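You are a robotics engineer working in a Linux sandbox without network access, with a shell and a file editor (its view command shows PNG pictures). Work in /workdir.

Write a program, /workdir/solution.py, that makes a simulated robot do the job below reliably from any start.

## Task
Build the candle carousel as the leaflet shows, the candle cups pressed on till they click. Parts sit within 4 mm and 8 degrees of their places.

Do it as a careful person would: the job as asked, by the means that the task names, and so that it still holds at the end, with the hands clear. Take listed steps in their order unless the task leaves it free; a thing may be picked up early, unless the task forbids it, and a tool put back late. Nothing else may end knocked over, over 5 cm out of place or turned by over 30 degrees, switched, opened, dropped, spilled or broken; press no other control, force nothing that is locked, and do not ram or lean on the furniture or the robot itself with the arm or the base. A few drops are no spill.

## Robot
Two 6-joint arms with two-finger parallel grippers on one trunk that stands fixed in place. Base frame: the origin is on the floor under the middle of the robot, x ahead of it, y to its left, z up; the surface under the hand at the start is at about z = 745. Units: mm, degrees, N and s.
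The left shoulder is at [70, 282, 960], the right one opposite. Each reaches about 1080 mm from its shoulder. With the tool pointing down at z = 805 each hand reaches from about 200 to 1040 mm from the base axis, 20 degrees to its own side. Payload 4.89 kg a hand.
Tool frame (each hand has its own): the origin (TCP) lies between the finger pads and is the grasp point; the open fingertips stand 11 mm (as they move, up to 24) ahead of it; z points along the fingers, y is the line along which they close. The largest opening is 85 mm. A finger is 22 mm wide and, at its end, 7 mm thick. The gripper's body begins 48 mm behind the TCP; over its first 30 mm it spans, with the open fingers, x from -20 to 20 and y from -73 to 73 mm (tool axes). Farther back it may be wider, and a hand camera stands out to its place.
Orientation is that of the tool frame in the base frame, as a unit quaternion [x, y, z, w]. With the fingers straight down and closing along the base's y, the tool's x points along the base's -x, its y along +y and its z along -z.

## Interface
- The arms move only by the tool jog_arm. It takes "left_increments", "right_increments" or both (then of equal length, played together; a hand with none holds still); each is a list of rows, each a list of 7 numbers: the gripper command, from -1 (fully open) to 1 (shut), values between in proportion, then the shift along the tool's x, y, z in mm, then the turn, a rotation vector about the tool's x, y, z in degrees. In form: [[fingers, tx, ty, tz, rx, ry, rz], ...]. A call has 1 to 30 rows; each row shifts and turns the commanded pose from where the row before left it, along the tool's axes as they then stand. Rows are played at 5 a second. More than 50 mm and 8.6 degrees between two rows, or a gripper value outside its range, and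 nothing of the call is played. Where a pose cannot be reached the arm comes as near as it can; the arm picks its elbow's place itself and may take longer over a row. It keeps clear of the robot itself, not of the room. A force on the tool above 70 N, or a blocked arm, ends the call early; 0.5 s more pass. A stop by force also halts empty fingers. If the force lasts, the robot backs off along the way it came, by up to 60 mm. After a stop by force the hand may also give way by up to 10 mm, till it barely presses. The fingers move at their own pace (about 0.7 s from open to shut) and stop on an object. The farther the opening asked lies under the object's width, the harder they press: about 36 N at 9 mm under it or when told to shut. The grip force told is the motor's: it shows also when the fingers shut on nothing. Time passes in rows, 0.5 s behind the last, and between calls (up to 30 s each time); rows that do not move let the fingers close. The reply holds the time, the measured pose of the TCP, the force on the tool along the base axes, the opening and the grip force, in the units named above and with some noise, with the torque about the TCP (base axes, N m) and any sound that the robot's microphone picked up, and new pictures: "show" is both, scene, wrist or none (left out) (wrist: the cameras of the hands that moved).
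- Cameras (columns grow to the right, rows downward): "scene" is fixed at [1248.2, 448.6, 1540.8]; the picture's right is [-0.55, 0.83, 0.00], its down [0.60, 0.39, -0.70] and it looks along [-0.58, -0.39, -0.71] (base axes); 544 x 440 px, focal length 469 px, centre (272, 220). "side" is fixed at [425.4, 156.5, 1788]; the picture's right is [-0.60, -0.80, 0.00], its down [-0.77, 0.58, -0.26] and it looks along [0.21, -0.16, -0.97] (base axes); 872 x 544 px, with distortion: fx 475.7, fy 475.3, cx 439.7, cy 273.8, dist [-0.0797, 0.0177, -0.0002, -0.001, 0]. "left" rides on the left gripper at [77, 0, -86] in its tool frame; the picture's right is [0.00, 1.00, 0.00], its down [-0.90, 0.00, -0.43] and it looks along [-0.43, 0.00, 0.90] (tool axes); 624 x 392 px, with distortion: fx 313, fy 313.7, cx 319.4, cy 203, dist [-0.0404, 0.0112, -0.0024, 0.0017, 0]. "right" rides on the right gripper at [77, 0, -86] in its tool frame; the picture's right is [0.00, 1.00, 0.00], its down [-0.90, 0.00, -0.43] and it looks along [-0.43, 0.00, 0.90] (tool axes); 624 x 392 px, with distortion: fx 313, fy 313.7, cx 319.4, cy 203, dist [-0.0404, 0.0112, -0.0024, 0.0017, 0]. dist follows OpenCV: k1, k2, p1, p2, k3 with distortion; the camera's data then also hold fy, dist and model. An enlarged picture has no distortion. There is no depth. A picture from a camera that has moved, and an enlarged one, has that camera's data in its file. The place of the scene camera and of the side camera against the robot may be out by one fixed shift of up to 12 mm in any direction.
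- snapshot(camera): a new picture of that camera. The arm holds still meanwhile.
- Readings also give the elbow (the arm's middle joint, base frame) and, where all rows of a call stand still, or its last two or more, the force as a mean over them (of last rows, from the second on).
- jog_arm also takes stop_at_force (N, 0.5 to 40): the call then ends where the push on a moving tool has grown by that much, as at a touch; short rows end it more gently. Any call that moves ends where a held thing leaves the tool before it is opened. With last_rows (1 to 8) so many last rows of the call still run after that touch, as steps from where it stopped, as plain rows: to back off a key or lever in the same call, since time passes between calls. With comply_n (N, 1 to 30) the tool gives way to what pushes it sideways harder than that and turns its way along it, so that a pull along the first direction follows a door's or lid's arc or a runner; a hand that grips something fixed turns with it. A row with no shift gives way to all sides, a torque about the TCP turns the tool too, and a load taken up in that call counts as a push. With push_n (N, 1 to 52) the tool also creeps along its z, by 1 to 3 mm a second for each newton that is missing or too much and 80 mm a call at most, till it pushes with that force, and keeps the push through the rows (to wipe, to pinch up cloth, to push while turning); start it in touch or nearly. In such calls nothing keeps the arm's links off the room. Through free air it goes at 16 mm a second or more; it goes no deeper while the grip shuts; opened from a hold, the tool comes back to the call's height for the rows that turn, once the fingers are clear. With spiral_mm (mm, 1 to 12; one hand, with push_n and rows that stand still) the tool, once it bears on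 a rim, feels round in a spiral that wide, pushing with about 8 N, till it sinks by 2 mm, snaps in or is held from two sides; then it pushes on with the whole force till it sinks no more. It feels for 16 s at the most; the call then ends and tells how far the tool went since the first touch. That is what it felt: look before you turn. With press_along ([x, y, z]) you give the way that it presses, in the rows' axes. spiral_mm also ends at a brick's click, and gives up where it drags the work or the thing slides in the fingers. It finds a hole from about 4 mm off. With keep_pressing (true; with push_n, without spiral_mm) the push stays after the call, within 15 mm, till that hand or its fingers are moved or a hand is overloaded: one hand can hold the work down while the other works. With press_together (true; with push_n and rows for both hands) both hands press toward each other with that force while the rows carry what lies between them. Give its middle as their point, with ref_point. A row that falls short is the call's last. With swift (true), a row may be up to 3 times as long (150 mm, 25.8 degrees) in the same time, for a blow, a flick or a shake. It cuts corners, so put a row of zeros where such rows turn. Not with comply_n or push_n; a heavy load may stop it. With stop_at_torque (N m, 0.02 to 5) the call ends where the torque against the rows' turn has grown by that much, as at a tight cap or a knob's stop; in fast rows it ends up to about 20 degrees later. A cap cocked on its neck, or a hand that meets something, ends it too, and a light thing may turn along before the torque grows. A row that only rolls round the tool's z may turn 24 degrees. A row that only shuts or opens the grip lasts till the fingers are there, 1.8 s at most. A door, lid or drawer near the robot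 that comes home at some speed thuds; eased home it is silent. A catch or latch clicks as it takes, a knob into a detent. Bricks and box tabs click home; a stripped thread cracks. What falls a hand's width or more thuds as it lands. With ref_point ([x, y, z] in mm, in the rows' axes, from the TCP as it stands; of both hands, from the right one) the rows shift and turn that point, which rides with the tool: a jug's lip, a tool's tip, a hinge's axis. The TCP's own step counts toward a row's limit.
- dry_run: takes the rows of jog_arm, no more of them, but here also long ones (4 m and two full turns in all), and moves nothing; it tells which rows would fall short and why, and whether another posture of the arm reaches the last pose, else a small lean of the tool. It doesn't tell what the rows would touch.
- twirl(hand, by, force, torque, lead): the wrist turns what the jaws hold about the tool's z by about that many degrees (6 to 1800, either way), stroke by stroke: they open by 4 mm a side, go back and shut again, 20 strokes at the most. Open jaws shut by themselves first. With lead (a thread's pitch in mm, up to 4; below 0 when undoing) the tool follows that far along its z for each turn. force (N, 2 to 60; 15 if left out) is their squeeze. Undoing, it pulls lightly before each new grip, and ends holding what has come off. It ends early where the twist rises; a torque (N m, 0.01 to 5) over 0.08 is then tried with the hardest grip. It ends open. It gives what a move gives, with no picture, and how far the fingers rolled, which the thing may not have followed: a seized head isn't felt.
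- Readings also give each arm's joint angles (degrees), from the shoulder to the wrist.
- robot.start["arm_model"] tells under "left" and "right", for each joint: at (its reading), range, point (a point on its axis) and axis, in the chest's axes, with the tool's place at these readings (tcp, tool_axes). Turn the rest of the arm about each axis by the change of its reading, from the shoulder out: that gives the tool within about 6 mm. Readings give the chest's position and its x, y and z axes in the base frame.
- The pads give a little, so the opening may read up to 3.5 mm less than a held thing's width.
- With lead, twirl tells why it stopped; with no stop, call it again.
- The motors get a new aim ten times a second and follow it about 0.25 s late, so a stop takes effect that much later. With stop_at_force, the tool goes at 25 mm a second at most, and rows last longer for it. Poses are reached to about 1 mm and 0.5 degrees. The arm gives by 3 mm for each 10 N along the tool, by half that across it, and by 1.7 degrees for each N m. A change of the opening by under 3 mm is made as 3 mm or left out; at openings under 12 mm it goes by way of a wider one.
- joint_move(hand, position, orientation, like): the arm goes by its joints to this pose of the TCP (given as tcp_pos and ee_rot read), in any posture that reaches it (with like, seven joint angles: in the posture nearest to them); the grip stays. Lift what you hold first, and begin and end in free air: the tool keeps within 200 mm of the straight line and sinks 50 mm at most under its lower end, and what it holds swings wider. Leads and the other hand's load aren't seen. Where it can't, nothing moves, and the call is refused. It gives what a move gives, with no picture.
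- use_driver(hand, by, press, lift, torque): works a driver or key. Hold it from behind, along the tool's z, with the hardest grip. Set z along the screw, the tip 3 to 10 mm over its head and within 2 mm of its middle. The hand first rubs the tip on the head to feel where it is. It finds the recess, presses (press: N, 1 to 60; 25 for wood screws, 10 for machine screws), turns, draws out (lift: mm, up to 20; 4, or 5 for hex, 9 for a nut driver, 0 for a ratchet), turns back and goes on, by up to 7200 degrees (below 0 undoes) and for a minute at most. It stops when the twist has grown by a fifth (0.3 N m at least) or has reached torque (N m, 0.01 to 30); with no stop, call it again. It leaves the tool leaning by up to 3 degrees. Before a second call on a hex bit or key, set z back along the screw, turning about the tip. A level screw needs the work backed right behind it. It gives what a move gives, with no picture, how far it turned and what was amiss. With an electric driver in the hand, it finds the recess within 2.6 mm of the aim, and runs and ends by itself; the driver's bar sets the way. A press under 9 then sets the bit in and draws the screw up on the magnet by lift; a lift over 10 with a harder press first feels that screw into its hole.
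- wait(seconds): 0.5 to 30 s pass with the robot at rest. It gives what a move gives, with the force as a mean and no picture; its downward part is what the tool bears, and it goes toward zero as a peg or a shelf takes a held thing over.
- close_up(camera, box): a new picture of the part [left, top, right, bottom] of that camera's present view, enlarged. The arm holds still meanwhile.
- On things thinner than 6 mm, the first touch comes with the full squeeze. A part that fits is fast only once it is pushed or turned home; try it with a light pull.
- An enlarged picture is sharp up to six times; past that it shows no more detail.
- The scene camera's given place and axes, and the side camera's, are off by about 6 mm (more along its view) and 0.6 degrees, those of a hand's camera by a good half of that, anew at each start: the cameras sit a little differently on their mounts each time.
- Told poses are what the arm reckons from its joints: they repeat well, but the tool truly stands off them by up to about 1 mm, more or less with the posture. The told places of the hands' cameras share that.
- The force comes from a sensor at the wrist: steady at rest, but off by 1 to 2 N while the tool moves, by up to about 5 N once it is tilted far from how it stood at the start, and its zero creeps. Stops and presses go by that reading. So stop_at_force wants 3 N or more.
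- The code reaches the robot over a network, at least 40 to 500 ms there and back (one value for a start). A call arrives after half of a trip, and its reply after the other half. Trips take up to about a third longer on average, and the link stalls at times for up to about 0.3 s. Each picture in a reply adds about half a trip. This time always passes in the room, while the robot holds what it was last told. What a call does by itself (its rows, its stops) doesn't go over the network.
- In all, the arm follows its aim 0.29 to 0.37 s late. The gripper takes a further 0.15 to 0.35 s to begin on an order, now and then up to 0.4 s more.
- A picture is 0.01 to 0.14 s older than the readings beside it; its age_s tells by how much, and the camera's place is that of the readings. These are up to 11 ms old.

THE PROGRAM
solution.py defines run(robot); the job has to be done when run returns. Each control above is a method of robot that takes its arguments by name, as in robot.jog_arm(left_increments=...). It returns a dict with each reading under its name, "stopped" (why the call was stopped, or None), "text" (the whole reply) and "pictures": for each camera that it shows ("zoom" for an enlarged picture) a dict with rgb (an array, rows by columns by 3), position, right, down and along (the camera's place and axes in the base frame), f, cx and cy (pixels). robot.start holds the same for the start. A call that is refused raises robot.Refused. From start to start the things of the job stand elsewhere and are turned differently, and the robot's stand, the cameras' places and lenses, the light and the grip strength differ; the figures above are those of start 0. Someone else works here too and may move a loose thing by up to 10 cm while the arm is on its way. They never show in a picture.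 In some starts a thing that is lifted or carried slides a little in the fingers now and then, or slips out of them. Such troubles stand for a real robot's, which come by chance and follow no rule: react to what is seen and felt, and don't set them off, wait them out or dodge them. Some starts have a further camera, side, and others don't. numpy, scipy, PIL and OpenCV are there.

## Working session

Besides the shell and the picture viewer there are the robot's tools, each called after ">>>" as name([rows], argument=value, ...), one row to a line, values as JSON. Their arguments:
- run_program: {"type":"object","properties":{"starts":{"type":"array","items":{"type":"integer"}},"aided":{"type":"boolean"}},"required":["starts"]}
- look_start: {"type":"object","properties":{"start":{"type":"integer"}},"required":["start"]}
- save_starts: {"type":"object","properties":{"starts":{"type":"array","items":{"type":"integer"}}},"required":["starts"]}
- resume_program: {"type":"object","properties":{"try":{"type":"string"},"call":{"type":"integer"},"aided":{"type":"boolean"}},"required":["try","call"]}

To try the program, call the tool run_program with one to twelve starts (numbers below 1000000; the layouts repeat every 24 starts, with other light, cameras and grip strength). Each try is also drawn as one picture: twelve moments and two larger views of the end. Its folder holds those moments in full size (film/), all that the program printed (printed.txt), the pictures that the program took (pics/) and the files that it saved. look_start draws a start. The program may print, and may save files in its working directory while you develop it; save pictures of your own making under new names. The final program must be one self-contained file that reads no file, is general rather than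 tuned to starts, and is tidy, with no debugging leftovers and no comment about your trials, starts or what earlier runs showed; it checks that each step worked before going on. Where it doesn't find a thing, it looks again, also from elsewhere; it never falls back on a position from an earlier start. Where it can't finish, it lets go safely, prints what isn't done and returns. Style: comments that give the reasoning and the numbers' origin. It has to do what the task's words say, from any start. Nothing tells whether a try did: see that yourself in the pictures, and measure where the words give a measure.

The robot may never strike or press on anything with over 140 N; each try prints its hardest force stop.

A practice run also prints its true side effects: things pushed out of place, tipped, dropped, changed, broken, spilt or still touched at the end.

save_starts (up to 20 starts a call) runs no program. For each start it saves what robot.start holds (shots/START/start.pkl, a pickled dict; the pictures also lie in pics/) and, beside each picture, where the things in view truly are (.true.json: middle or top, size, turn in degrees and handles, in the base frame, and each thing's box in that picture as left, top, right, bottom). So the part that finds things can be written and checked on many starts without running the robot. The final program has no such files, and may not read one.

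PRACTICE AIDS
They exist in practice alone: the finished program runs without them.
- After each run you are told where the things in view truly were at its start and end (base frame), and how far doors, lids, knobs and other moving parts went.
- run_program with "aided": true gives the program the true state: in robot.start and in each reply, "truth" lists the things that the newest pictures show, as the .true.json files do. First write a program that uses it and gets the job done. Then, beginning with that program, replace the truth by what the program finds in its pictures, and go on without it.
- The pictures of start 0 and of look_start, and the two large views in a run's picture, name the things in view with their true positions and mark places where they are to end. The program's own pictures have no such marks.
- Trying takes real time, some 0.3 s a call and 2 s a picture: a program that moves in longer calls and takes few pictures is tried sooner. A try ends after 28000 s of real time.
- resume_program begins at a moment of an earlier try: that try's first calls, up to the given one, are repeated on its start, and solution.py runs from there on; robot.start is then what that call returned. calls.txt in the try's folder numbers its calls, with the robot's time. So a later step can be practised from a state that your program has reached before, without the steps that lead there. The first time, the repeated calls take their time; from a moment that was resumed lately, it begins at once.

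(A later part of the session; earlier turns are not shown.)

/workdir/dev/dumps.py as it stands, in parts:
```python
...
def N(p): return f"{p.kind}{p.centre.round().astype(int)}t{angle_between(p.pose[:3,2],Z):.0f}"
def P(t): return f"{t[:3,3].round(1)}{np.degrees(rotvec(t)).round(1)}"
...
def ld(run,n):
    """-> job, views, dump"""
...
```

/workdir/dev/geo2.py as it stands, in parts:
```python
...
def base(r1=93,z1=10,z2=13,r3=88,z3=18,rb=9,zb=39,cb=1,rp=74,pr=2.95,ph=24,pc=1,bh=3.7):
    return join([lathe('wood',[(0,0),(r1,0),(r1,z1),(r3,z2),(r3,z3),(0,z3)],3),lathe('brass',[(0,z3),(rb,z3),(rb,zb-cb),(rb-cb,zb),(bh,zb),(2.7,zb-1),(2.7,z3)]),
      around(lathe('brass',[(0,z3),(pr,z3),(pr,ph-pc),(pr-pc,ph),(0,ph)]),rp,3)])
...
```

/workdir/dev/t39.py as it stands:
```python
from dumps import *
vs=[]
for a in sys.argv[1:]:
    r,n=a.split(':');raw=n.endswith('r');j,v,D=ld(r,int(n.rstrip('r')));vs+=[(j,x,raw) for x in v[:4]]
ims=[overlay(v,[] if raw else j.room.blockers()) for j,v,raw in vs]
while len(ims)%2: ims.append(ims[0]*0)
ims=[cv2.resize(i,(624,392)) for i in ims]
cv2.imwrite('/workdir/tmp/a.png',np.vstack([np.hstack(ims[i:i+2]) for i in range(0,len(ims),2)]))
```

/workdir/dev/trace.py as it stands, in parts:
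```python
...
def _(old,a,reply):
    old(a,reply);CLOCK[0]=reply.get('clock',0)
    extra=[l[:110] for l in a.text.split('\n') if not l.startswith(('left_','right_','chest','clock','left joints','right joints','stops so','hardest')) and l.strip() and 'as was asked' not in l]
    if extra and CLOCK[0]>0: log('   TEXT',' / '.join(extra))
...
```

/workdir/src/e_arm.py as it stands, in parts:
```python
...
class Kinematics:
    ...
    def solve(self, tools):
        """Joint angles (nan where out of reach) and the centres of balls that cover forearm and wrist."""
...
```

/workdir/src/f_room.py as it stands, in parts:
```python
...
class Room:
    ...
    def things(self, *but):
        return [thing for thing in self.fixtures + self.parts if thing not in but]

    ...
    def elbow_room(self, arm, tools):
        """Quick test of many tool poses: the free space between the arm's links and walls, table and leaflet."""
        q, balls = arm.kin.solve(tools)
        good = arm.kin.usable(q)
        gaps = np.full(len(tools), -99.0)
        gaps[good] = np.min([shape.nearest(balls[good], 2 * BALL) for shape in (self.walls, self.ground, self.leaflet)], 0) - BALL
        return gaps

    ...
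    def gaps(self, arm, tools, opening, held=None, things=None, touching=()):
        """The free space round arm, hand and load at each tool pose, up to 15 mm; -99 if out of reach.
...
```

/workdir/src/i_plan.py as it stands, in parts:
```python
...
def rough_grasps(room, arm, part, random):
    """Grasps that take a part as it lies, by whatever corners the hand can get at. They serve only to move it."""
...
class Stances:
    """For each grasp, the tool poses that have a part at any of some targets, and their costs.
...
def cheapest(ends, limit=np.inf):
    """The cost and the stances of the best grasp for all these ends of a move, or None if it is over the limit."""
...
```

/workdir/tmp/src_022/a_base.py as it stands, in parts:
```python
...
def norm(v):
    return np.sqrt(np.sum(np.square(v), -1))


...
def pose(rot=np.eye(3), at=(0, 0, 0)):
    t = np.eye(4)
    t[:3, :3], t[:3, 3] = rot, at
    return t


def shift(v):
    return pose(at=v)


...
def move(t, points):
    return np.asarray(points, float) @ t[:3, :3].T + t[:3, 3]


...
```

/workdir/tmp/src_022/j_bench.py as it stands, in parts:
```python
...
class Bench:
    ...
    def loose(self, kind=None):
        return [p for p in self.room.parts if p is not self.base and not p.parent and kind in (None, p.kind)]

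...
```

View /workdir/runs/023_start256/film.png

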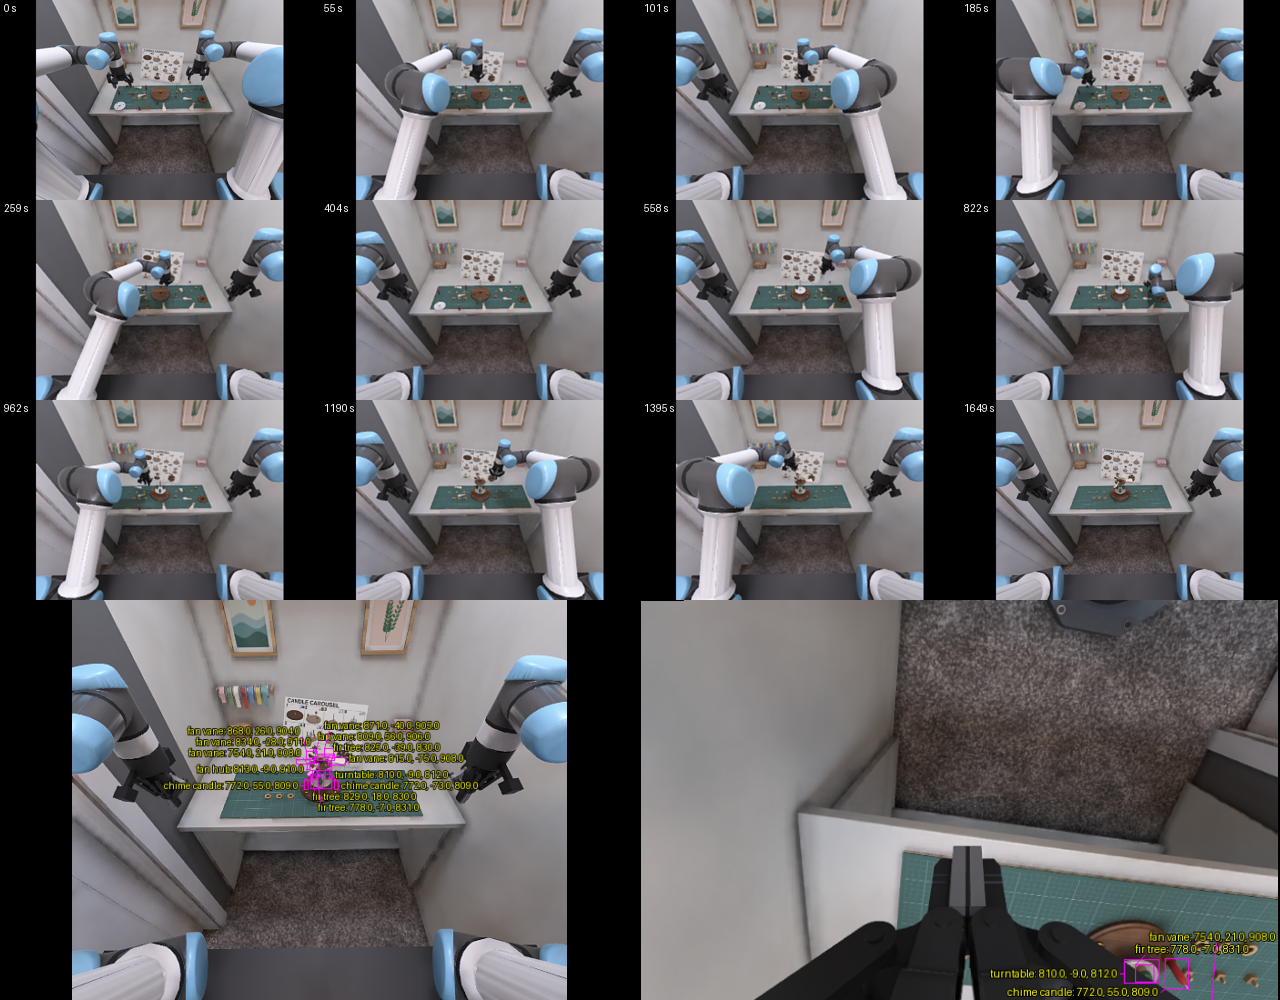

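```bash
cd /workdir && sed -i "s/'stops so','hardest')/'stops so','hardest','head pan')/" dev/trace.py && sed 's/head pan, tilt: \[[-0-9., ]*\]//' runs/023_start256/log.txt | grep -vE 'TEXT *$' > /tmp/l256.txt; grep -nE 'INJECT|!!|TEXT|no route|> put_down|plan .*tilts|False' /tmp/l256.txt | grep -v 'creep 5 False\|snap\|NO PLAN' | cut -c1-200 | head -48
```

```text
2:   48    2   creep 3 False off [ 0.3 -0.6  4.8 -0.  -0.1  0.3] F [ 0.1 -0.3  1.3] w 0.0
4:   94    3   creep 3 False off [ 0.4  0.1  5.6  0.  -0.1  0.1] F [ 0.2 -0.1  0.8] w 0.0
9:  188   29   plan cup[807 243 764]t0 left  close [-0.  1. -0.] dir [ 0.3  0.  -1. ] cost 2.3 tip [1.8 0.  8.6] w 21.0 34 tilts 15 15 target 0 of 3 0.5s
19:  217   30   go False off [ 0.1 -0.4  9.2] F [-3.3  1.4 17.2] w 20.8
20:  218   30   go False off [ 1.1 -0.5 10.5] F [ 0.   0.8 21. ] w 20.8
22:  219   30   go False off [ 0.5 -0.3 10.3] F [-4.1  2.5 25.7] w 20.8
26:  233   31   plan cup[914 312 764]t0 left  close [-0.  1. -0.] dir [-0.  0. -1.] cost 2.1 tip [-0.   0.   7.5] w 21.0 34 tilts 0 0 target 0 of 2 0.4s
30:  250   31      TEXT  / heard: thud
31:  253   31   INJECTED cup [842.1 100.3 947.4]
32:  253   31   !! Setback a cup has slipped out of the fingers
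40:  276   33   plan cup[646  99 764]t0 left  close [-0.  1. -0.] dir [-0.  0. -1.] cost 2.1 tip [-0.   0.   7.5] w 21.0 34 tilts 0 0 target 0 of 2 0.4s
55:  319   35   plan cup[859 153 764]t0 left  close [-0.  1. -0.] dir [ 0.3  0.  -1. ] cost 2.3 tip [1.8 0.  8.6] w 21.0 34 tilts 15 15 target 0 of 1 0.6s
70:  365   37   plan spindle[ 766 -144  823]t1 right  close [-0.  1. -0.] dir [-0.  0. -1.] cost 1.1 tip [ -0.   0. 113.] w 5.0 18 tilts 1 0 target 0 of 1 0.3s
85:  409   43   plan turntable[670 333 766]t0 left  close [ 0.9  0.5 -0. ] dir [ 0.3 -0.4 -0.9] cost 2.2 tip [ 3.9 -6.8 12.5] w 18.0 31 tilts 30 30 target 0 of 1 1.6s
101:  465   47   plan tree[684  16 778]t0 left  close [-0.  1. -0.] dir [-0.  0. -1.] cost 2.7 tip [-0.  0.  8.] w 21.8 35 tilts 0 0 target 0 of 3 0.4s
115:  518   52   plan tree[ 857 -397  778]t0 right  close [-0.  1. -0.] dir [-0.  0. -1.] cost 2.7 tip [-0.  0.  8.] w 21.8 35 tilts 0 1 target 1 of 2 0.3s
119:  538   53   INJECTED tree [ 778.7 -125.9  872. ]
120:  538   53   !! Setback a tree has slipped out of the fingers
134:  565   65   plan tree[ 765 -199  763]t104 right  close [-0.  1. -0.] dir [ 0.7  0.  -0.7] cost 3.3 tip [0.9 0.  8.2] w 21.8 29 tilts 59 45 target 0 of 8 0.9s
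137:  590   65  > put_down d045 call 350
139:  605   66   creep 4 False off [-0.8  0.4  2.3  0.3 -0.1  0.2] F [-0.5 -2.   0.9] w 21.6
142:  617   67   plan tree[ 788 -270  777]t0 right  close [-0.  1. -0.] dir [-0.  0. -1.] cost 2.7 tip [-0.  0.  8.] w 21.8 35 tilts 0 1 target 1 of 2 0.3s
158:  666   77   plan tree[ 991 -320  754]t104 right ROUGH close [-0.  -1.  -0.2] dir [-0.9 -0.1  0.4] cost 4.5 tip [-3.6 -1.4 22.1] w 23.0 36 tilts 13 13 target 5 of 96 1.1s
161:  680   77  > put_down d055 call 399
163:  693   77   creep 4 False off [ 0.3  0.1  1.7 -0.1 -0.2  0.1] F [-0.1  0.6  1.4] w 22.8
166:  706   78   plan tree[ 790 -272  763]t103 right  close [ 0.  1. -0.] dir [ 1.   0.  -0.3] cost 3.7 tip [ 3.9  0.  15.1] w 21.8 35 tilts 28 74 target 0 of 1 0.3s
175:  749   84      TEXT the right forearm leant on something, up to 76 N /  / stopped in row 6 (right hand): the arm was blocked (forearm on something outside); the commanded pose is now t
176:  749   84   creep 8 False off [-5.6  0.8 16.2  0.  -0.4  0.1] F [ 0.  -3.8  0. ] w 21.6
177:  752   84      TEXT the right forearm leant on something, up to 82 N /  / stopped in row 9 (right hand): the arm was blocked (forearm on something outside); the commanded pose is now t
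178:  752   84   creep 12 False off [-1.8  1.1  7.4  0.3 -0.7  0.3] F [ 1.8 -3.5 -0.9] w 21.6
180:  756   84      TEXT the right forearm leant on something, up to 70 N / 
184:  779   89      TEXT the right forearm leant on something, up to 19 N / 
186:  781   89      TEXT the right forearm leant on something, up to 80 N /  / stopped in row 7 (right hand): the arm was blocked (forearm on something outside); the commanded pose is now t
188:  783   89      TEXT the right forearm leant on something, up to 82 N /  / stopped in row 8 (right hand): the arm was blocked (forearm on something outside); the commanded pose is now t
189:  783   89   creep 8 False off [ 3.4  1.3 21.3  0.6 -1.1 -0.2] F [ 0.9 -4.6  0.9] w 21.6
190:  786   89      TEXT the right forearm leant on something, up to 82 N /  / stopped in row 10 (right hand): the arm was blocked (forearm on something outside); the commanded pose is now 
191:  786   89   creep 12 False off [ 3.8  1.3 21.9  1.  -1.4 -0.3] F [ 1.1 -4.5  0.9] w 21.6
193:  786   89  > put_down d065 call 444
194:  790   90      TEXT the right forearm leant on something, up to 14 N / 
196:  805   90   creep 4 False off [ 0.1 -0.2  2.4 -0.1 -0.2  0.2] F [ 0.1 -1.4  1.1] w 21.6
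199:  819   91   plan tree[ 790 -272  763]t103 right  close [-0.  1.  0.] dir [-1.   0.  -0.3] cost 3.7 tip [-3.8  0.  14.8] w 21.8 35 tilts 28 75 target 0 of 1 0.7s
207:  857   96      TEXT the right forearm leant on something, up to 22 N / 
209:  859   96      TEXT the right forearm leant on something, up to 22 N / 
210:  862   96      TEXT the right forearm leant on something, up to 7 N / 
216:  884  101   plan candle[882 124 785]t0 left  close [-0.  1. -0.] dir [ 0.3  0.  -1. ] cost 1.1 tip [ 3.7  0.  22.1] w 13.8 27 tilts 15 15 target 0 of 3 0.6s
231:  927  104   plan candle[821 370 785]t0 left  close [-0.  1. -0.] dir [-0.3  0.  -1. ] cost 1.1 tip [-3.3  0.  22. ] w 13.8 27 tilts 15 15 target 0 of 2 1.0s
245:  969  107   plan candle[631 163 776]t0 left  close [-0.  1. -0.] dir [-0.  0. -1.] cost 1.1 tip [-0.  0. 22.] w 13.8 27 tilts 0 0 target 0 of 1 1.1s
259: 1018  112   plan hub[ 735 -380  770]t0 right  close [ 0.5  0.9 -0. ] dir [-0.2  0.1 -1. ] cost 2.0 tip [-6.7  3.9  9.5] w 19.8 33 tilts 15 16 target 0 of 1 1.3s
```

```bash
cd /workdir && sed -n 164,214p /tmp/l256.txt | cut -c1-170; grep -l "leant on" runs/*/log.txt
```

```text
  698   77  > fetch tree d057 call 406
  706   78   review d058 3 gone [] new [] moved [] missing {}
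  706   78   plan tree[ 790 -272  763]t103 right  close [ 0.  1. -0.] dir [ 1.   0.  -0.3] cost 3.7 tip [ 3.9  0.  15.1] w 21.8 35 tilts 28 74 target 0 of 1 0.3s
  716   78   creep 6 True off [ 0.5 -0.3  0.8  0.2  0.1 -0.2] F [ 1.  -1.9  1.1] w 36.4
  722   78   hold [-0.  -0.4 -0.3  0.2  0.2 -0.3] sup 0.84 w 21.6 d059
  722   78  > insert right d060 call 419
  729   81   follow turntable True [ 0.1  0.1  0.1 -0.1 -0.3  0. ] yaw 62 
  740   81   hold [-0.4 -0.2  0.6  0.1 -0.5 -0.1] sup 0.76 w 21.6 d061
  740   84   follow turntable True [-0.4 -0.3  0.7 -0.   0.3  0. ] yaw 62 
  744   84   creep 6 True off [-0.2  0.3  0.1 -0.2  0.   0.1] F [-0.4 -4.1  0.4] w 21.6
  746   84   creep 5 False off [-0.4  0.4 10.2 -0.2  0.   0.1] F [-2.  -3.8  2. ] w 21.6
  749   84      TEXT the right forearm leant on something, up to 76 N /  / stopped in row 6 (right hand): the arm was blocked (forearm on something outside); the commande
  749   84   creep 8 False off [-5.6  0.8 16.2  0.  -0.4  0.1] F [ 0.  -3.8  0. ] w 21.6
  752   84      TEXT the right forearm leant on something, up to 82 N /  / stopped in row 9 (right hand): the arm was blocked (forearm on something outside); the commande
  752   84   creep 12 False off [-1.8  1.1  7.4  0.3 -0.7  0.3] F [ 1.8 -3.5 -0.9] w 21.6
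  752   84  > insert right d062 call 431
  756   84      TEXT the right forearm leant on something, up to 70 N / 
  764   87   follow turntable True [ 0.1  0.2 -0.9 -0.3 -1.2 -4.5] yaw 58 
  775   87   hold [-0.6  0.1  0.  -0.1  2.1  0.2] sup 0.73 w 21.6 d063
  775   89   follow turntable True [-0.5 -0.6  0.9 -0.2  0.1 -0.1] yaw 57 
  779   89      TEXT the right forearm leant on something, up to 19 N / 
  779   89   creep 6 True off [ 0.3 -0.   2.  -0.  -0.   0.1] F [ 0.8 -4.8  0.9] w 21.6
  781   89      TEXT the right forearm leant on something, up to 80 N /  / stopped in row 7 (right hand): the arm was blocked (forearm on something outside); the commande
  781   89   creep 5 False off [ 1.7  0.8 20.7  0.5 -0.7  0.2] F [ 1.1 -4.8  0.6] w 21.6
  783   89      TEXT the right forearm leant on something, up to 82 N /  / stopped in row 8 (right hand): the arm was blocked (forearm on something outside); the commande
  783   89   creep 8 False off [ 3.4  1.3 21.3  0.6 -1.1 -0.2] F [ 0.9 -4.6  0.9] w 21.6
  786   89      TEXT the right forearm leant on something, up to 82 N /  / stopped in row 10 (right hand): the arm was blocked (forearm on something outside); the command
  786   89   creep 12 False off [ 3.8  1.3 21.9  1.  -1.4 -0.3] F [ 1.1 -4.5  0.9] w 21.6
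  786   89  > insert right d064 call 444
  786   89  > put_down d065 call 444
  790   90      TEXT the right forearm leant on something, up to 14 N / 
  801   90   hold [ 1.1  0.1 -1.8 -0.   1.2  0.1] sup 0.82 w 21.6 d066
  805   90   creep 4 False off [ 0.1 -0.2  2.4 -0.1 -0.2  0.2] F [ 0.1 -1.4  1.1] w 21.6
  810   90  > fetch tree d067 call 453
  819   90   review d068 3 gone [] new [] moved [] missing {}
  819   91   plan tree[ 790 -272  763]t103 right  close [-0.  1.  0.] dir [-1.   0.  -0.3] cost 3.7 tip [-3.8  0.  14.8] w 21.8 35 tilts 28 75 target 0 of 1 0.7s
  826   91   creep 6 True off [ 0.  -0.1 -0.2  0.3  0.1 -0. ] F [-0.8 -1.6  0.7] w 34.8
  832   91   hold [-0.  -0.3 -0.2  0.   0.3 -0.2] sup 0.76 w 21.6 d069
  832   91  > insert right d070 call 466
  845   94   follow turntable True [-0.3  0.2 -1.1 -0.4  0.1 -0.3] yaw 57 
  851   94   hold [-0.1 -0.   0.2  0.   0.3  0.1] sup 0.76 w 21.6 d071
  851   96   follow turntable True [-0.2  0.6  0.4  0.1 -0.2  0.4] yaw 58 
  855   96   creep 6 True off [ 0.  -0.2 -0.2  0.2 -0.   0.3] F [ 0.6 -5.   1.1] w 21.6
  857   96      TEXT the right forearm leant on something, up to 22 N / 
  857   96   creep 5 True off [-0.3  0.8  4.3  0.3 -0.2  0.3] F [ 0.4 -4.6  1.7] w 21.6
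  859   96      TEXT the right forearm leant on something, up to 22 N / 
  862   96      TEXT the right forearm leant on something, up to 7 N / 
  870   99   follow turntable True [ 1.   0.1 -0.1 -0.3 -0.5 -1.8] yaw 56 
  870  100   sits tree True [ 0.  -0.1  0.3][-0.2  0.2  2.2]
  870  100   verified tree[777  -7 829]t1
  870  100  > fetch candle d072 call 483
runs/010_start48/log.txt
runs/023_start256/log.txt
runs/023_start257/log.txt
runs/023_start263/log.txt
```

```bash
cd /workdir/dev && export OMP_NUM_THREADS=1 OPENBLAS_NUM_THREADS=1 && grep -B3 -A1 "leant on" ../runs/023_start257/log.txt ../runs/023_start263/log.txt | cut -c15-220 | head -50; cat > t40.py <<'EOF'
from dumps import *
for r,n,dz in (('023_start256',61,[0,-10,-13,-23]),('023_start256',63,[0,-4,-8]),('023_start256',71,[0,-20,-23])):
    j,v,D=ld(r,n);a=j.active
    for d in dz:
        t=shift(d*Z)@a.at;q,b=a.kin.solve(t[None]);L=move(inv(j.room.mat),b[0])
        print(n,d,P(t),q.round(),'elbow room',j.room.elbow_room(a,t[None]));
    print(L.round())
k=a.kin;print(k.hand,k.aside,k.upper,k.fore,k.link)
EOF
python3 t40.py
```

```text
art257/log.txt- 1007  120      TEXT head pan, tilt: [-4.6, 44.7]
art257/log.txt- 1009  120      TEXT head pan, tilt: [-4.6, 44.7]
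art257/log.txt- 1009  120   creep 6 True off [-0.2 -0.3 -0.5  0.2 -0.2  0.1] F [ 2.2 -2.8 -1. ] w 21.6
art257/log.txt: 1011  120      TEXT the left forearm leant on something, up to 31 N / head pan, tilt: [-4.6, 44.7]
art257/log.txt- 1011  120   creep 5 True off [-0.3 -0.2  3.8  0.1 -0.3  0.1] F [ 1.7 -3.  -0.4] w 21.6
art257/log.txt: 1013  120      TEXT the left forearm leant on something, up to 31 N / head pan, tilt: [-4.6, 44.7]
art257/log.txt: 1015  120      TEXT the left forearm leant on something, up to 9 N / head pan, tilt: [-4.6, 44.7]
art257/log.txt- 1021  121      TEXT head pan, tilt: [-4.6, 44.7]

art263/log.txt-  728   94   hold [-0.4 -0.1  0.7  0.1 -0.5 -0.2] sup 0.75 w 21.6 d056
art263/log.txt-  728   96   follow turntable True [ 0.1 -0.  -0.2 -0.1 -0.  -0.2] yaw 61 
art263/log.txt-  733   96   creep 6 True off [ 0.7  0.7  0.1  0.1 -0.2 -0.2] F [-4.3 -0.6 -1.8] w 21.6
art263/log.txt:  736   96      TEXT the right forearm leant on something, up to 50 N
art263/log.txt-  736   96   creep 5 True off [ 0.7  0.   6.5  0.2 -0.2 -0.3] F [-4.7 -0.5 -1.7] w 21.6
art263/log.txt:  736   96      TEXT the right forearm leant on something, up to 72 N
art263/log.txt-  736   96   creep 8 True off [ 0.6 -0.1  7.   0.2 -0.4 -0.3] F [-4.7 -0.5 -1.6] w 21.6
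art263/log.txt:  738   96      TEXT the right forearm leant on something, up to 83 N / stopped in row 1 (right hand): the arm was blocked (forearm on something outside); the commanded pose is now t
art263/log.txt-  738   96   creep 12 False off [ 0.6 -0.2  7.9  0.3 -0.6 -0.3] F [-4.7 -0.4 -1.8] w 21.6
art263/log.txt-  738   96  > insert right d057 call 413
art263/log.txt:  741   96      TEXT the right forearm leant on something, up to 62 N
art263/log.txt-  750   99   follow turntable True [ 0.1  0.1  0.  -0.6  0.2 -1.7] yaw 59 
61 0 [758.8  -6.8 849.4][ 12.2 105.1  -8.4] [[ 33.  65.  80. 213. 133.  16.]] elbow room [23.26]
61 -10 [758.8  -6.8 839.4][ 12.2 105.1  -8.4] [[ 33.  66.  80. 214. 133.  16.]] elbow room [16.83]
61 -13 [758.8  -6.8 836.4][ 12.2 105.1  -8.4] [[ 33.  66.  79. 214. 133.  16.]] elbow room [16.82]
61 -23 [758.8  -6.8 826.4][ 12.2 105.1  -8.4] [[ 33.  67.  79. 214. 133.  16.]] elbow room [9.26]
[[-396. -204.  371.]
 [-365. -184.  316.]
 [-334. -164.  262.]
 [-304. -144.  208.]
 [-273. -125.  154.]
 [-242. -105.   99.]
 [-212.  -85.   45.]
 [-251.  -25.   45.]
 [-294.   31.   31.]
 [-273.   44.   92.]
 [-272.   58.  142.]
 [-220.   46.  127.]]
63 0 [759.9   1.2 847.8][ 30.1 102.2 -22.1] [[ 37.  69.  67. 188. 154.  36.]] elbow room [35.32]
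63 -4 [759.9   1.2 843.8][ 30.1 102.2 -22.1] [[ 37.  69.  67. 188. 154.  36.]] elbow room [31.32]
63 -8 [759.9   1.2 839.8][ 30.1 102.2 -22.1] [[ 37.  69.  67. 188. 154.  36.]] elbow room [27.32]
[[-406. -177.  356.]
 [-370. -150.  309.]
 [-334. -123.  262.]
 [-298.  -96.  214.]
 [-262.  -69.  167.]
 [-226.  -42.  120.]
 [-190.  -15.   72.]
 [-234.   43.   72.]
 [-283.   93.   60.]
 [-251.  117.  112.]
 [-239.  144.  155.]
 [-194.  115.  140.]]
71 0 [760.8   1.5 849.4][124.  -36.2  94.6] [[  37.   69.   67.  187.  155. -145.]] elbow room [35.98]
71 -20 [760.8   1.5 829.4][124.  -36.2  94.6] [[  37.   71.   66.  188.  155. -145.]] elbow room [15.98]
71 -23 [760.8   1.5 826.4][124.  -36.2  94.6] [[  37.   71.   66.  188.  155. -145.]] elbow room [12.98]
[[-403. -174.  343.]
 [-367. -147.  296.]
 [-332. -120.  248.]
 [-296.  -93.  201.]
 [-260.  -66.  153.]
 [-224.  -39.  106.]
 [-189.  -12.   58.]
 [-232.   45.   58.]
 [-282.   95.   46.]
 [-249.  120.   97.]
 [-237.  146.  140.]
 [-192.  118.  126.]]
242.02540627281223 134.01283978182778 424.9960098364736 392.02346095215626 100.02332195888417
```

```bash
cd /workdir/dev && export OMP_NUM_THREADS=1 OPENBLAS_NUM_THREADS=1 && for s in 255 260 262 241 256 263; do echo == $s; grep -E 'INJECT|> search|> fetch|review' ../runs/023_start$s/log.txt | grep -A4 INJECT | cut -c1-200 | tail -7; done
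```

```text
== 255
  275   35  > fetch cup d012 call 151
--
  397   41   INJECTED spindle [822.6  -5.6 980.8]
  410   42    review d026 3 gone [] new [] moved [('candle[683 124 786]t1', [0.0, -1.0, -0.0, 1.0, 1.0, -8.0]), ('candle[686 161 786]t1', [-0.0, -0.0, -0.0, 1.0, 0.0, -10.0])] missing {'spindle': 1}
  410   42  > fetch spindle d027 call 245
  410   42   > search spindle
  468   47    review d028 24 gone [] new [] moved [('candle[915 334 785]t1', [0.0, -0.0, -0.0, -0.0, -0.0, 5.0]), ('tree[ 659 -145  779]t1', [-1.0, 0.0, -0.0, 2.0, 1.0, -6.0]), ('tree[ 938 -217  778]t
== 260
  521   56  > fetch tree d037 call 312
--
  605   63   INJECTED tree [747.8 -26.8 896.2]
  624   68    review d046 3 gone [] new ['tree[745   6 781]t104'] moved [] missing {'tree': 1}
  624   68  > fetch tree d047 call 368
  631   69   review d048 3 gone [] new [] moved [] missing {'tree': 1}
  631  102  > fetch tree d049 call 374
== 262
  817   97  > fetch candle d070 call 490
  826   98   review d071 3 gone [] new [] moved [] missing {}
  849  101   INJECTED candle [776.7  62.5 960.6]
  873  111    review d074 3 gone [] new ['candle[765 105 761]t91'] moved [('finial[ 791 -427  769]t10', [0.0, -2.0, 1.0, -6.0, -2.0, -0.0]), ('candle[794  91 762]t88', [-2.0, -6.0, 0.0, 0.0, 3.0, -7.0
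  873  111  > fetch candle d075 call 523
  880  112   review d076 3 gone ['candle[794  91 762]t88'] new ['candle[794  89 760]t90'] moved [] missing {}
  880  114  > fetch candle d077 call 529
== 241
  425   44   INJECTED turntable [798.3 -95.8 942. ]
  444   50    review d029 3 gone [] new [] moved [('candle[793 131 786]t2', [-0.0, 2.0, 1.0, 2.0, -0.0, 10.0]), ('vane[ 862 -188  762]t31', [6.0, -4.0, -4.0, 7.0, -21.0, -9.0]), ('candle[727 161 786]t
  444   50  > fetch turntable d030 call 270
  444   50   > search turntable
  511   62    review d031 24 gone [] new [] moved [('vane[ 863 -191  759]t28', [-0.0, -3.0, -1.0, 4.0, -3.0, 2.0]), ('candle[767 267 785]t1', [0.0, 0.0, 0.0, 0.0, 0.0, -5.0]), ('candle[728 160 785]t1'
== 256
  611   66  > fetch tree d047 call 358
--
 1255  143   INJECTED vane [810.7  22.2 962.9]
 1288  158    review d112 3 gone [] new ['vane[844 -29 897]t62'] moved [] missing {}
 1288  158  > fetch vane d113 call 730
 1294  159   review d114 3 gone [] new [] moved [('vane[834 -29 909]t81', [-5.0, 1.0, 7.0, 9.0, 20.0, 14.0])] missing {}
 1294  172  > fetch vane d115 call 736
== 263
  942  121  > fetch candle d077 call 532
--
 1095  134   INJECTED candle [ 777.9 -124.3  839.7]
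 1118  144    review d088 3 gone [] new [] moved [('finial[ 918 -286  767]t8', [2.0, -2.0, -1.0, -3.0, -5.0, 4.0])] missing {'candle': 1}
 1118  144  > fetch candle d089 call 649
 1118  144   > search candle
 1172  149    review d090 24 gone [] new [] moved [('finial[ 917 -285  769]t2', [-2.0, 1.0, 1.0, 1.0, 6.0, -0.0])] missing {'candle': 1}
```

```bash
cd /workdir/dev && export OMP_NUM_THREADS=1 OPENBLAS_NUM_THREADS=1 && sed -i 's/for x in v\[:4\]/for x in v[:int(os.environ.get("K",4))]/' t39.py && K=2 python3 t39.py 023_start255:26r 023_start260:48r 023_start262:76r 023_start256:114r; cp ../tmp/a.png ../tmp/b.png; grep -A12 'INJECTED turntable' ../runs/023_start241/log.txt | cut -c1-420
```

```text
  425   44   INJECTED turntable [798.3 -95.8 942. ]
  425   44   !! Setback a turntable has slipped out of the fingers
  425   44  > recover a turntable has slipped out of the fingers
  425   44   > inspect 
  433   44    follow base True [-0.2  1.2  0.   0.   0.  -0.2] yaw -0 
  433   44    follow spindle True [-0.1  0.1 -0.2  0.3  0.9  0. ] yaw 0 
  433   45    sits spindle True [-0.3 -0.  -0.2][ 0.6  0.8 -0.5]
  433   45   > scan [798.3 -95.8 942. ] 130
  444   50    review d029 3 gone [] new [] moved [('candle[793 131 786]t2', [-0.0, 2.0, 1.0, 2.0, -0.0, 10.0]), ('vane[ 862 -188  762]t31', [6.0, -4.0, -4.0, 7.0, -21.0, -9.0]), ('candle[727 161 786]t1', [-1.0, 0.0, 1.0, 0.0, -1.0, 11.0]), ('finial[ 928 -180  771]t9', [1.0, 0.0, 1.0, -4.0, -6.0, 1.0])] missing {'turntable': 1}
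  444   50  > fetch turntable d030 call 270
  444   50   > search turntable
  511   62    review d031 24 gone [] new [] moved [('vane[ 863 -191  759]t28', [-0.0, -3.0, -1.0, 4.0, -3.0, 2.0]), ('candle[767 267 785]t1', [0.0, 0.0, 0.0, 0.0, 0.0, -5.0]), ('candle[728 160 785]t1', [1.0, -1.0, -0.0, -0.0, 1.0, 6.0]), ('finial[ 928 -181  769]t3', [-1.0, -0.0, -2.0, 2.0, 5.0, 1.0])] missing {'turntable': 1}
  511   64    > scan [ 838.3 -111.4  769.7] 45
```

View /workdir/tmp/b.png

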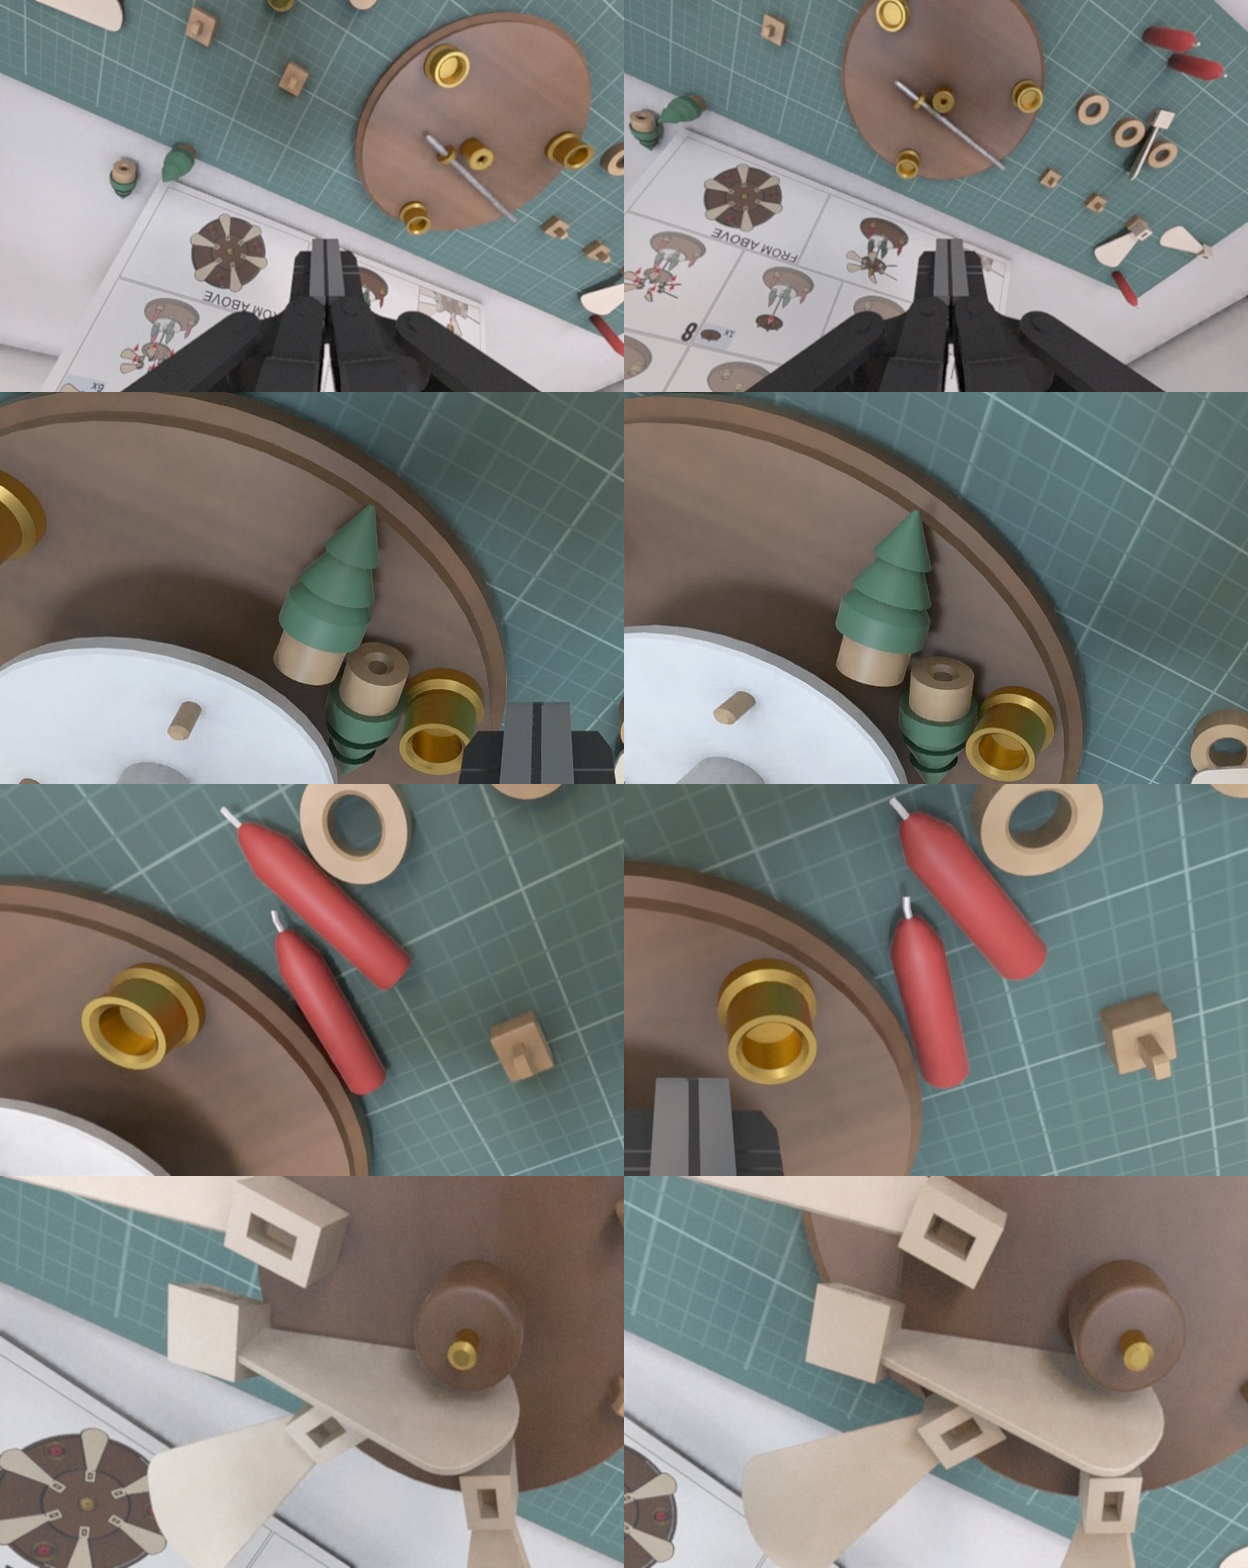

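```bash
cd /workdir/dev && export OMP_NUM_THREADS=1 OPENBLAS_NUM_THREADS=1 && cat > t41.py <<'EOF'
from dumps import *
for a in sys.argv[1:]:
    r,n,kind=a.split(':');j,v,D=ld(r,int(n));room=j.room
    for part in j.loose(kind):
        if norm((part.centre-j.base.centre)[:2])>150: continue
        print(a,N(part),'near',[N(p) for p in room.things(part) if norm(p.centre-part.centre)<60])
        for arm in j.ready:
            t0=time.time();opts=rough_grasps(room,arm,part,j.random);t1=time.time()-t0
            if not opts: print('  no rough');continue
            S=Stances(room,arm,part,opts,[part.pose]);n0=np.isfinite(S.totals).any(1).sum();res=cheapest([S])
            print('  ',arm.name,len(opts),'%.1fs'%t1,n0,'take',res and res[0],'left',np.isfinite(S.totals).any(1).sum(),'tested',len(S.found), [(bool(s.retreat is not None)) for s in S.found.values()][:12])
            for g in opts[:3]:
                tool=part.pose@inv(g.hold);print('     ',g.width.round(1),g.opening,tool[:3,2].round(2),[(t.kind,room.gaps(arm,tool[None],g.opening,things=[t])[0].round(1)) for t in room.things(part) if room.gaps(arm,tool[None],g.opening,things=[t])[0]<4])
EOF
python3 t41.py 023_start260:49:tree 023_start262:77:candle 023_start256:115:vane
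```

```text
023_start260:49:tree tree[745   6 781]t104 near ['cup[773  51 782]t0']
   left 93 2.3s 93 take None left 0 tested 0 []
      22.5 36 [ 0.19 -0.12 -0.97] [('fixture', np.float64(-83.0)), ('fixture', np.float64(-83.0)), ('fixture', np.float64(-83.0)), ('fixture', np.float64(-83.0)), ('fixture', np.float64(-83.0)), ('fixture', np.float64(-83.0)), ('fixture', np.float64(-83.0)), ('fixture', np.float64(-83.0)), ('fixture', np.float64(-83.0)), ('fixture', np.float64(-83.0)), ('base', np.float64(-83.0)), ('vane', np.float64(-83.0)), ('vane', np.float64(-83.0)), ('vane', np.float64(-83.0)), ('vane', np.float64(-83.0)), ('vane', np.float64(-83.0)), ('finial', np.float64(-83.0)), ('candle', np.float64(-83.0)), ('vane', np.float64(-83.0)), ('hub', np.float64(-83.0)), ('candle', np.float64(-83.0)), ('candle', np.float64(-83.0)), ('cup', np.float64(-83.0)), ('cup', np.float64(-83.0)), ('cup', np.float64(-83.0)), ('spindle', np.float64(-83.0)), ('turntable', np.float64(-83.0)), ('tree', np.float64(-83.0))]
      22.5 36 [ 0.19 -0.12 -0.97] [('fixture', np.float64(-83.0)), ('fixture', np.float64(-83.0)), ('fixture', np.float64(-83.0)), ('fixture', np.float64(-83.0)), ('fixture', np.float64(-83.0)), ('fixture', np.float64(-83.0)), ('fixture', np.float64(-83.0)), ('fixture', np.float64(-83.0)), ('fixture', np.float64(-83.0)), ('fixture', np.float64(-83.0)), ('base', np.float64(-83.0)), ('vane', np.float64(-83.0)), ('vane', np.float64(-83.0)), ('vane', np.float64(-83.0)), ('vane', np.float64(-83.0)), ('vane', np.float64(-83.0)), ('finial', np.float64(-83.0)), ('candle', np.float64(-83.0)), ('vane', np.float64(-83.0)), ('hub', np.float64(-83.0)), ('candle', np.float64(-83.0)), ('candle', np.float64(-83.0)), ('cup', np.float64(-83.0)), ('cup', np.float64(-83.0)), ('cup', np.float64(-83.0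)), ('spindle', np.float64(-83.0)), ('turntable', np.float64(-83.0)), ('tree', np.float64(-83.0))]
      21.8 34 [-0. -0. -1.] [('fixture', np.float64(-89.8)), ('fixture', np.float64(-89.8)), ('fixture', np.float64(-89.8)), ('fixture', np.float64(-89.8)), ('fixture', np.float64(-89.8)), ('fixture', np.float64(-89.8)), ('fixture', np.float64(-89.8)), ('fixture', np.float64(-89.8)), ('fixture', np.float64(-89.8)), ('fixture', np.float64(-89.8)), ('base', np.float64(-89.8)), ('vane', np.float64(-89.8)), ('vane', np.float64(-89.8)), ('vane', np.float64(-89.8)), ('vane', np.float64(-89.8)), ('vane', np.float64(-89.8)), ('finial', np.float64(-89.8)), ('candle', np.float64(-89.8)), ('vane', np.float64(-89.8)), ('hub', np.float64(-89.8)), ('candle', np.float64(-89.8)), ('candle', np.float64(-89.8)), ('cup', np.float64(-89.8)), ('cup', np.float64(-89.8)), ('cup', np.float64(-89.8)), ('spindle', np.float64(-89.8)), ('turntable', np.float64(-89.8)), ('tree', np.float64(-89.8))]
   right 107 2.0s 107 take None left 0 tested 123 [False, False, False, False, False, False, False, False, False, False, False, False]
      23.0 36 [ 0. -0. -1.] [('spindle', np.float64(-4.2))]
      23.0 36 [-0. -0. -1.] []
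      23.0 36 [ 0.44 -0.1  -0.89] [('base', np.float64(1.3)), ('cup', np.float64(3.5))]
023_start262:77:candle candle[766 105 760]t90 near ['fixture[754 126 759]t0', 'candle[794  89 760]t90']
  no rough
  no rough
023_start262:77:candle candle[794  89 760]t90 near ['fixture[754 126 759]t0', 'cup[770  49 782]t0', 'candle[766 105 760]t90']
  no rough
  no rough
023_start256:115:vane vane[834 -29 909]t81 near ['hub[812 -11 909]t3', 'vane[870 -42 904]t3', 'vane[813 -77 905]t3']
   left 6 1.5s 6 take None left 0 tested 0 []
      33.0 46 [ 0.12 -0.44 -0.89] [('fixture', np.float64(-82.9)), ('fixture', np.float64(-82.9)), ('fixture', np.float64(-82.9)), ('fixture', np.float64(-82.9)), ('fixture', np.float64(-82.9)), ('fixture', np.float64(-82.9)), ('fixture', np.float64(-82.9)), ('fixture', np.float64(-82.9)), ('fixture', np.float64(-82.9)), ('fixture', np.float64(-82.9)), ('base', np.float64(-82.9)), ('vane', np.float64(-82.9)), ('vane', np.float64(-82.9)), ('finial', np.float64(-82.9)), ('cup', np.float64(-82.9)), ('cup', np.float64(-82.9)), ('cup', np.float64(-82.9)), ('spindle', np.float64(-82.9)), ('turntable', np.float64(-82.9)), ('tree', np.float64(-82.9)), ('tree', np.float64(-82.9)), ('tree', np.float64(-82.9)), ('candle', np.float64(-82.9)), ('candle', np.float64(-82.9)), ('candle', np.float64(-82.9)), ('hub', np.float64(-82.9)), ('vane', np.float64(-82.9)), ('vane', np.float64(-82.9)), ('vane', np.float64(-82.9))]
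      33.0 46 [ 0.12 -0.44 -0.89] [('fixture', np.float64(-82.9)), ('fixture', np.float64(-82.9)), ('fixture', np.float64(-82.9)), ('fixture', np.float64(-82.9)), ('fixture', np.float64(-82.9)), ('fixture', np.float64(-82.9)), ('fixture', np.float64(-82.9)), ('fixture', np.float64(-82.9)), ('fixture', np.float64(-82.9)), ('fixture', np.float64(-82.9)), ('base', np.float64(-82.9)), ('vane', np.float64(-82.9)), ('vane', np.float64(-82.9)), ('finial', np.float64(-82.9)), ('cup', np.float64(-82.9)), ('cup', np.float64(-82.9)), ('cup', np.float64(-82.9)), ('spindle', np.float64(-82.9)), ('turntable', np.float64(-82.9)), ('tree', np.float64(-82.9)), ('tree', np.float64(-82.9)), ('tree', np.float64(-82.9)), ('candle', np.float64(-82.9)), ('candle', np.float64(-82.9)), ('candle', np.float64(-82.9)), ('hub', np.float64(-82.9)), ('vane', np.float64(-82.9)), ('vane', np.float64(-82.9)), ('vane', np.float64(-82.9))]
      31.1 44 [ 0.12 -0.44 -0.89] [('fixture', np.float64(-83.7)), ('fixture', np.float64(-83.7)), ('fixture', np.float64(-83.7)), ('fixture', np.float64(-83.7)), ('fixture', np.float64(-83.7)), ('fixture', np.float64(-83.7)), ('fixture', np.float64(-83.7)), ('fixture', np.float64(-83.7)), ('fixture', np.float64(-83.7)), ('fixture', np.float64(-83.7)), ('base', np.float64(-83.7)), ('vane', np.float64(-83.7)), ('vane', np.float64(-83.7)), ('finial', np.float64(-83.7)), ('cup', np.float64(-83.7)), ('cup', np.float64(-83.7)), ('cup', np.float64(-83.7)), ('spindle', np.float64(-83.7)), ('turntable', np.float64(-83.7)), ('tree', np.float64(-83.7)), ('tree', np.float64(-83.7)), ('tree', np.float64(-83.7)), ('candle', np.float64(-83.7)), ('candle', np.float64(-83.7)), ('candle', np.float64(-83.7)), ('hub', np.float64(-83.7)), ('vane', np.float64(-83.7)), ('vane', np.float64(-83.7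)), ('vane', np.float64(-83.7))]
   right 2 2.5s 2 take None left 0 tested 0 []
      31.3 44 [ 0.2  -0.41 -0.89] [('hub', np.float64(-0.3))]
      31.3 44 [ 0.2  -0.41 -0.89] [('hub', np.float64(-0.3))]
```

```bash
cd /workdir && for f in runs/022_start224 runs/022_start230 runs/022_start237 runs/015_start8; do grep -B7 '!! Setback a .* slipped' $f/log.txt | grep -E 'creep|hold|> insert|> put|follow|TEXT|slipped' | cut -c1-110; echo; done; grep -c 'plan .*tilts' runs/02[12]_*/log.txt | awk -F: '{s+=$2} END {print s, "picks"}'
```

```text
  435   42   creep 6 True off [-0.1  0.2 -0.  -0.1  0.3  0.2] F [-1.1  0.1 -2.2] w 30.8
  439   42      TEXT stopped in row 6 (left hand): the held thing left the tool; the commanded pose is now the
  439   42   !! Setback a turntable has slipped out of the fingers

  999   90   creep 6 True off [-0.2 -0.2 -1.  -0.2  0.1  0.1] F [2.2 0.3 1.8] w 24.4
 1005   90   hold [-0.1 -0.3  0.2  0.1 -0.2  0.3] sup 0.88 w 11.3 d078
 1005   90  > insert right d079 call 532
 1007   90      TEXT stopped in row 5 (right hand): the held thing left the tool; the commanded pose is now th
 1007   90   !! Setback a vane has slipped out of the fingers
 1222  121   creep 6 True off [-0.   0.   0.  -0.2 -0.2 -0.1] F [ 0.4 -0.6  1. ] w 31.5
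 1228  121   hold [-1.7  0.3 -0.6 -0.3 -2.2  0.4] sup 0.84 w 15.2 d098
 1228  121  > put_down d099 call 643
 1233  123      TEXT stopped in row 8 (left hand): the held thing left the tool; the commanded pose is now the
 1233  123   !! Setback a vane has slipped out of the fingers

  188   28   creep 6 True off [-0.6  0.4  0.5  0.2  0.  -0.1] F [ 0.6 -0.3 -0.2] w 34.0
  192   29      TEXT stopped in row 7 (left hand): the held thing left the tool; the commanded pose is now the
  192   29   !! Setback a cup has slipped out of the fingers
  256   33   creep 6 True off [ 0.   0.3 -0.8 -0.1 -0.1 -0. ] F [-0.3  0.5  0.1] w 33.5
  260   33      TEXT stopped in row 8 (left hand): the held thing left the tool; the commanded pose is now the
  260   33   !! Setback a cup has slipped out of the fingers
 1070  112   creep 6 True off [-0.1 -0.8  0.3  0.1 -0.  -0.2] F [-1.2  1.4 -0.4] w 36.5
 1076  112   hold [-1.7  1.3  6.2 -4.3 -4.2  0. ] sup 0.91 w 11.2 d100
 1076  112  > put_down d101 call 649
 1085  112      TEXT heard: thud / stopped in row 4 (left hand): the held thing left the tool; the commanded p
 1085  112   !! Setback a vane has slipped out of the fingers

  327   31   creep 6 True off [ 0.4 -0.  -0.7 -0.2  0.1  0.2] F [-0.5 -0.3 -0.3] w 33.6
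  333   31      TEXT heard: thud / stopped in row 17 (left hand): the held thing left the tool; the commanded 
  333   31   !! Setback a cup has slipped out of the fingers

478 picks
```

```bash
cd /workdir/dev && export OMP_NUM_THREADS=1 OPENBLAS_NUM_THREADS=1 && grep -E 'review|fetch' ../runs/023_start241/log.txt | sed -n '12,24p' | cut -c1-140;  K=2 python3 t39.py 023_start241:29r 023_start241:34 023_start263:88r
```

```text
  351   37   review d021 3 gone [] new [] moved [] missing {}
  386   38  > fetch turntable d025 call 235
  398   40   review d026 3 gone [] new [] moved [] missing {}
  444   50    review d029 3 gone [] new [] moved [('candle[793 131 786]t2', [-0.0, 2.0, 1.0, 2.0, -0.0, 10.0]), ('vane[ 862 -188  762]t31', 
  444   50  > fetch turntable d030 call 270
  511   62    review d031 24 gone [] new [] moved [('vane[ 863 -191  759]t28', [-0.0, -3.0, -1.0, 4.0, -3.0, 2.0]), ('candle[767 267 785]t1'
  535   71     review d032 3 gone [] new [] moved [('finial[ 930 -181  768]t1', [1.0, -0.0, -1.0, -0.0, 2.0, 8.0])] missing {'turntable': 1}
  546   77     review d033 3 gone [] new [] moved [] missing {'turntable': 1}
  557   83     review d034 3 gone [] new [] moved [('finial[ 931 -181  768]t1', [0.0, 1.0, 1.0, -0.0, 1.0, 7.0])] missing {'turntable': 1}
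  569   88     review d035 3 gone [] new [] moved [] missing {'turntable': 1}
  580   94     review d036 3 gone [] new [] moved [('finial[ 929 -181  769]t2', [-1.0, 0.0, 1.0, 0.0, -1.0, -6.0])] missing {'turntable': 1}
  644  105    review d037 24 gone [] new [] moved [('candle[793 131 785]t1', [-0.0, 0.0, -0.0, 0.0, 0.0, -7.0]), ('candle[766 267 785]t1', [
  666  111     review d038 3 gone [] new [] moved [] missing {'turntable': 1}
```

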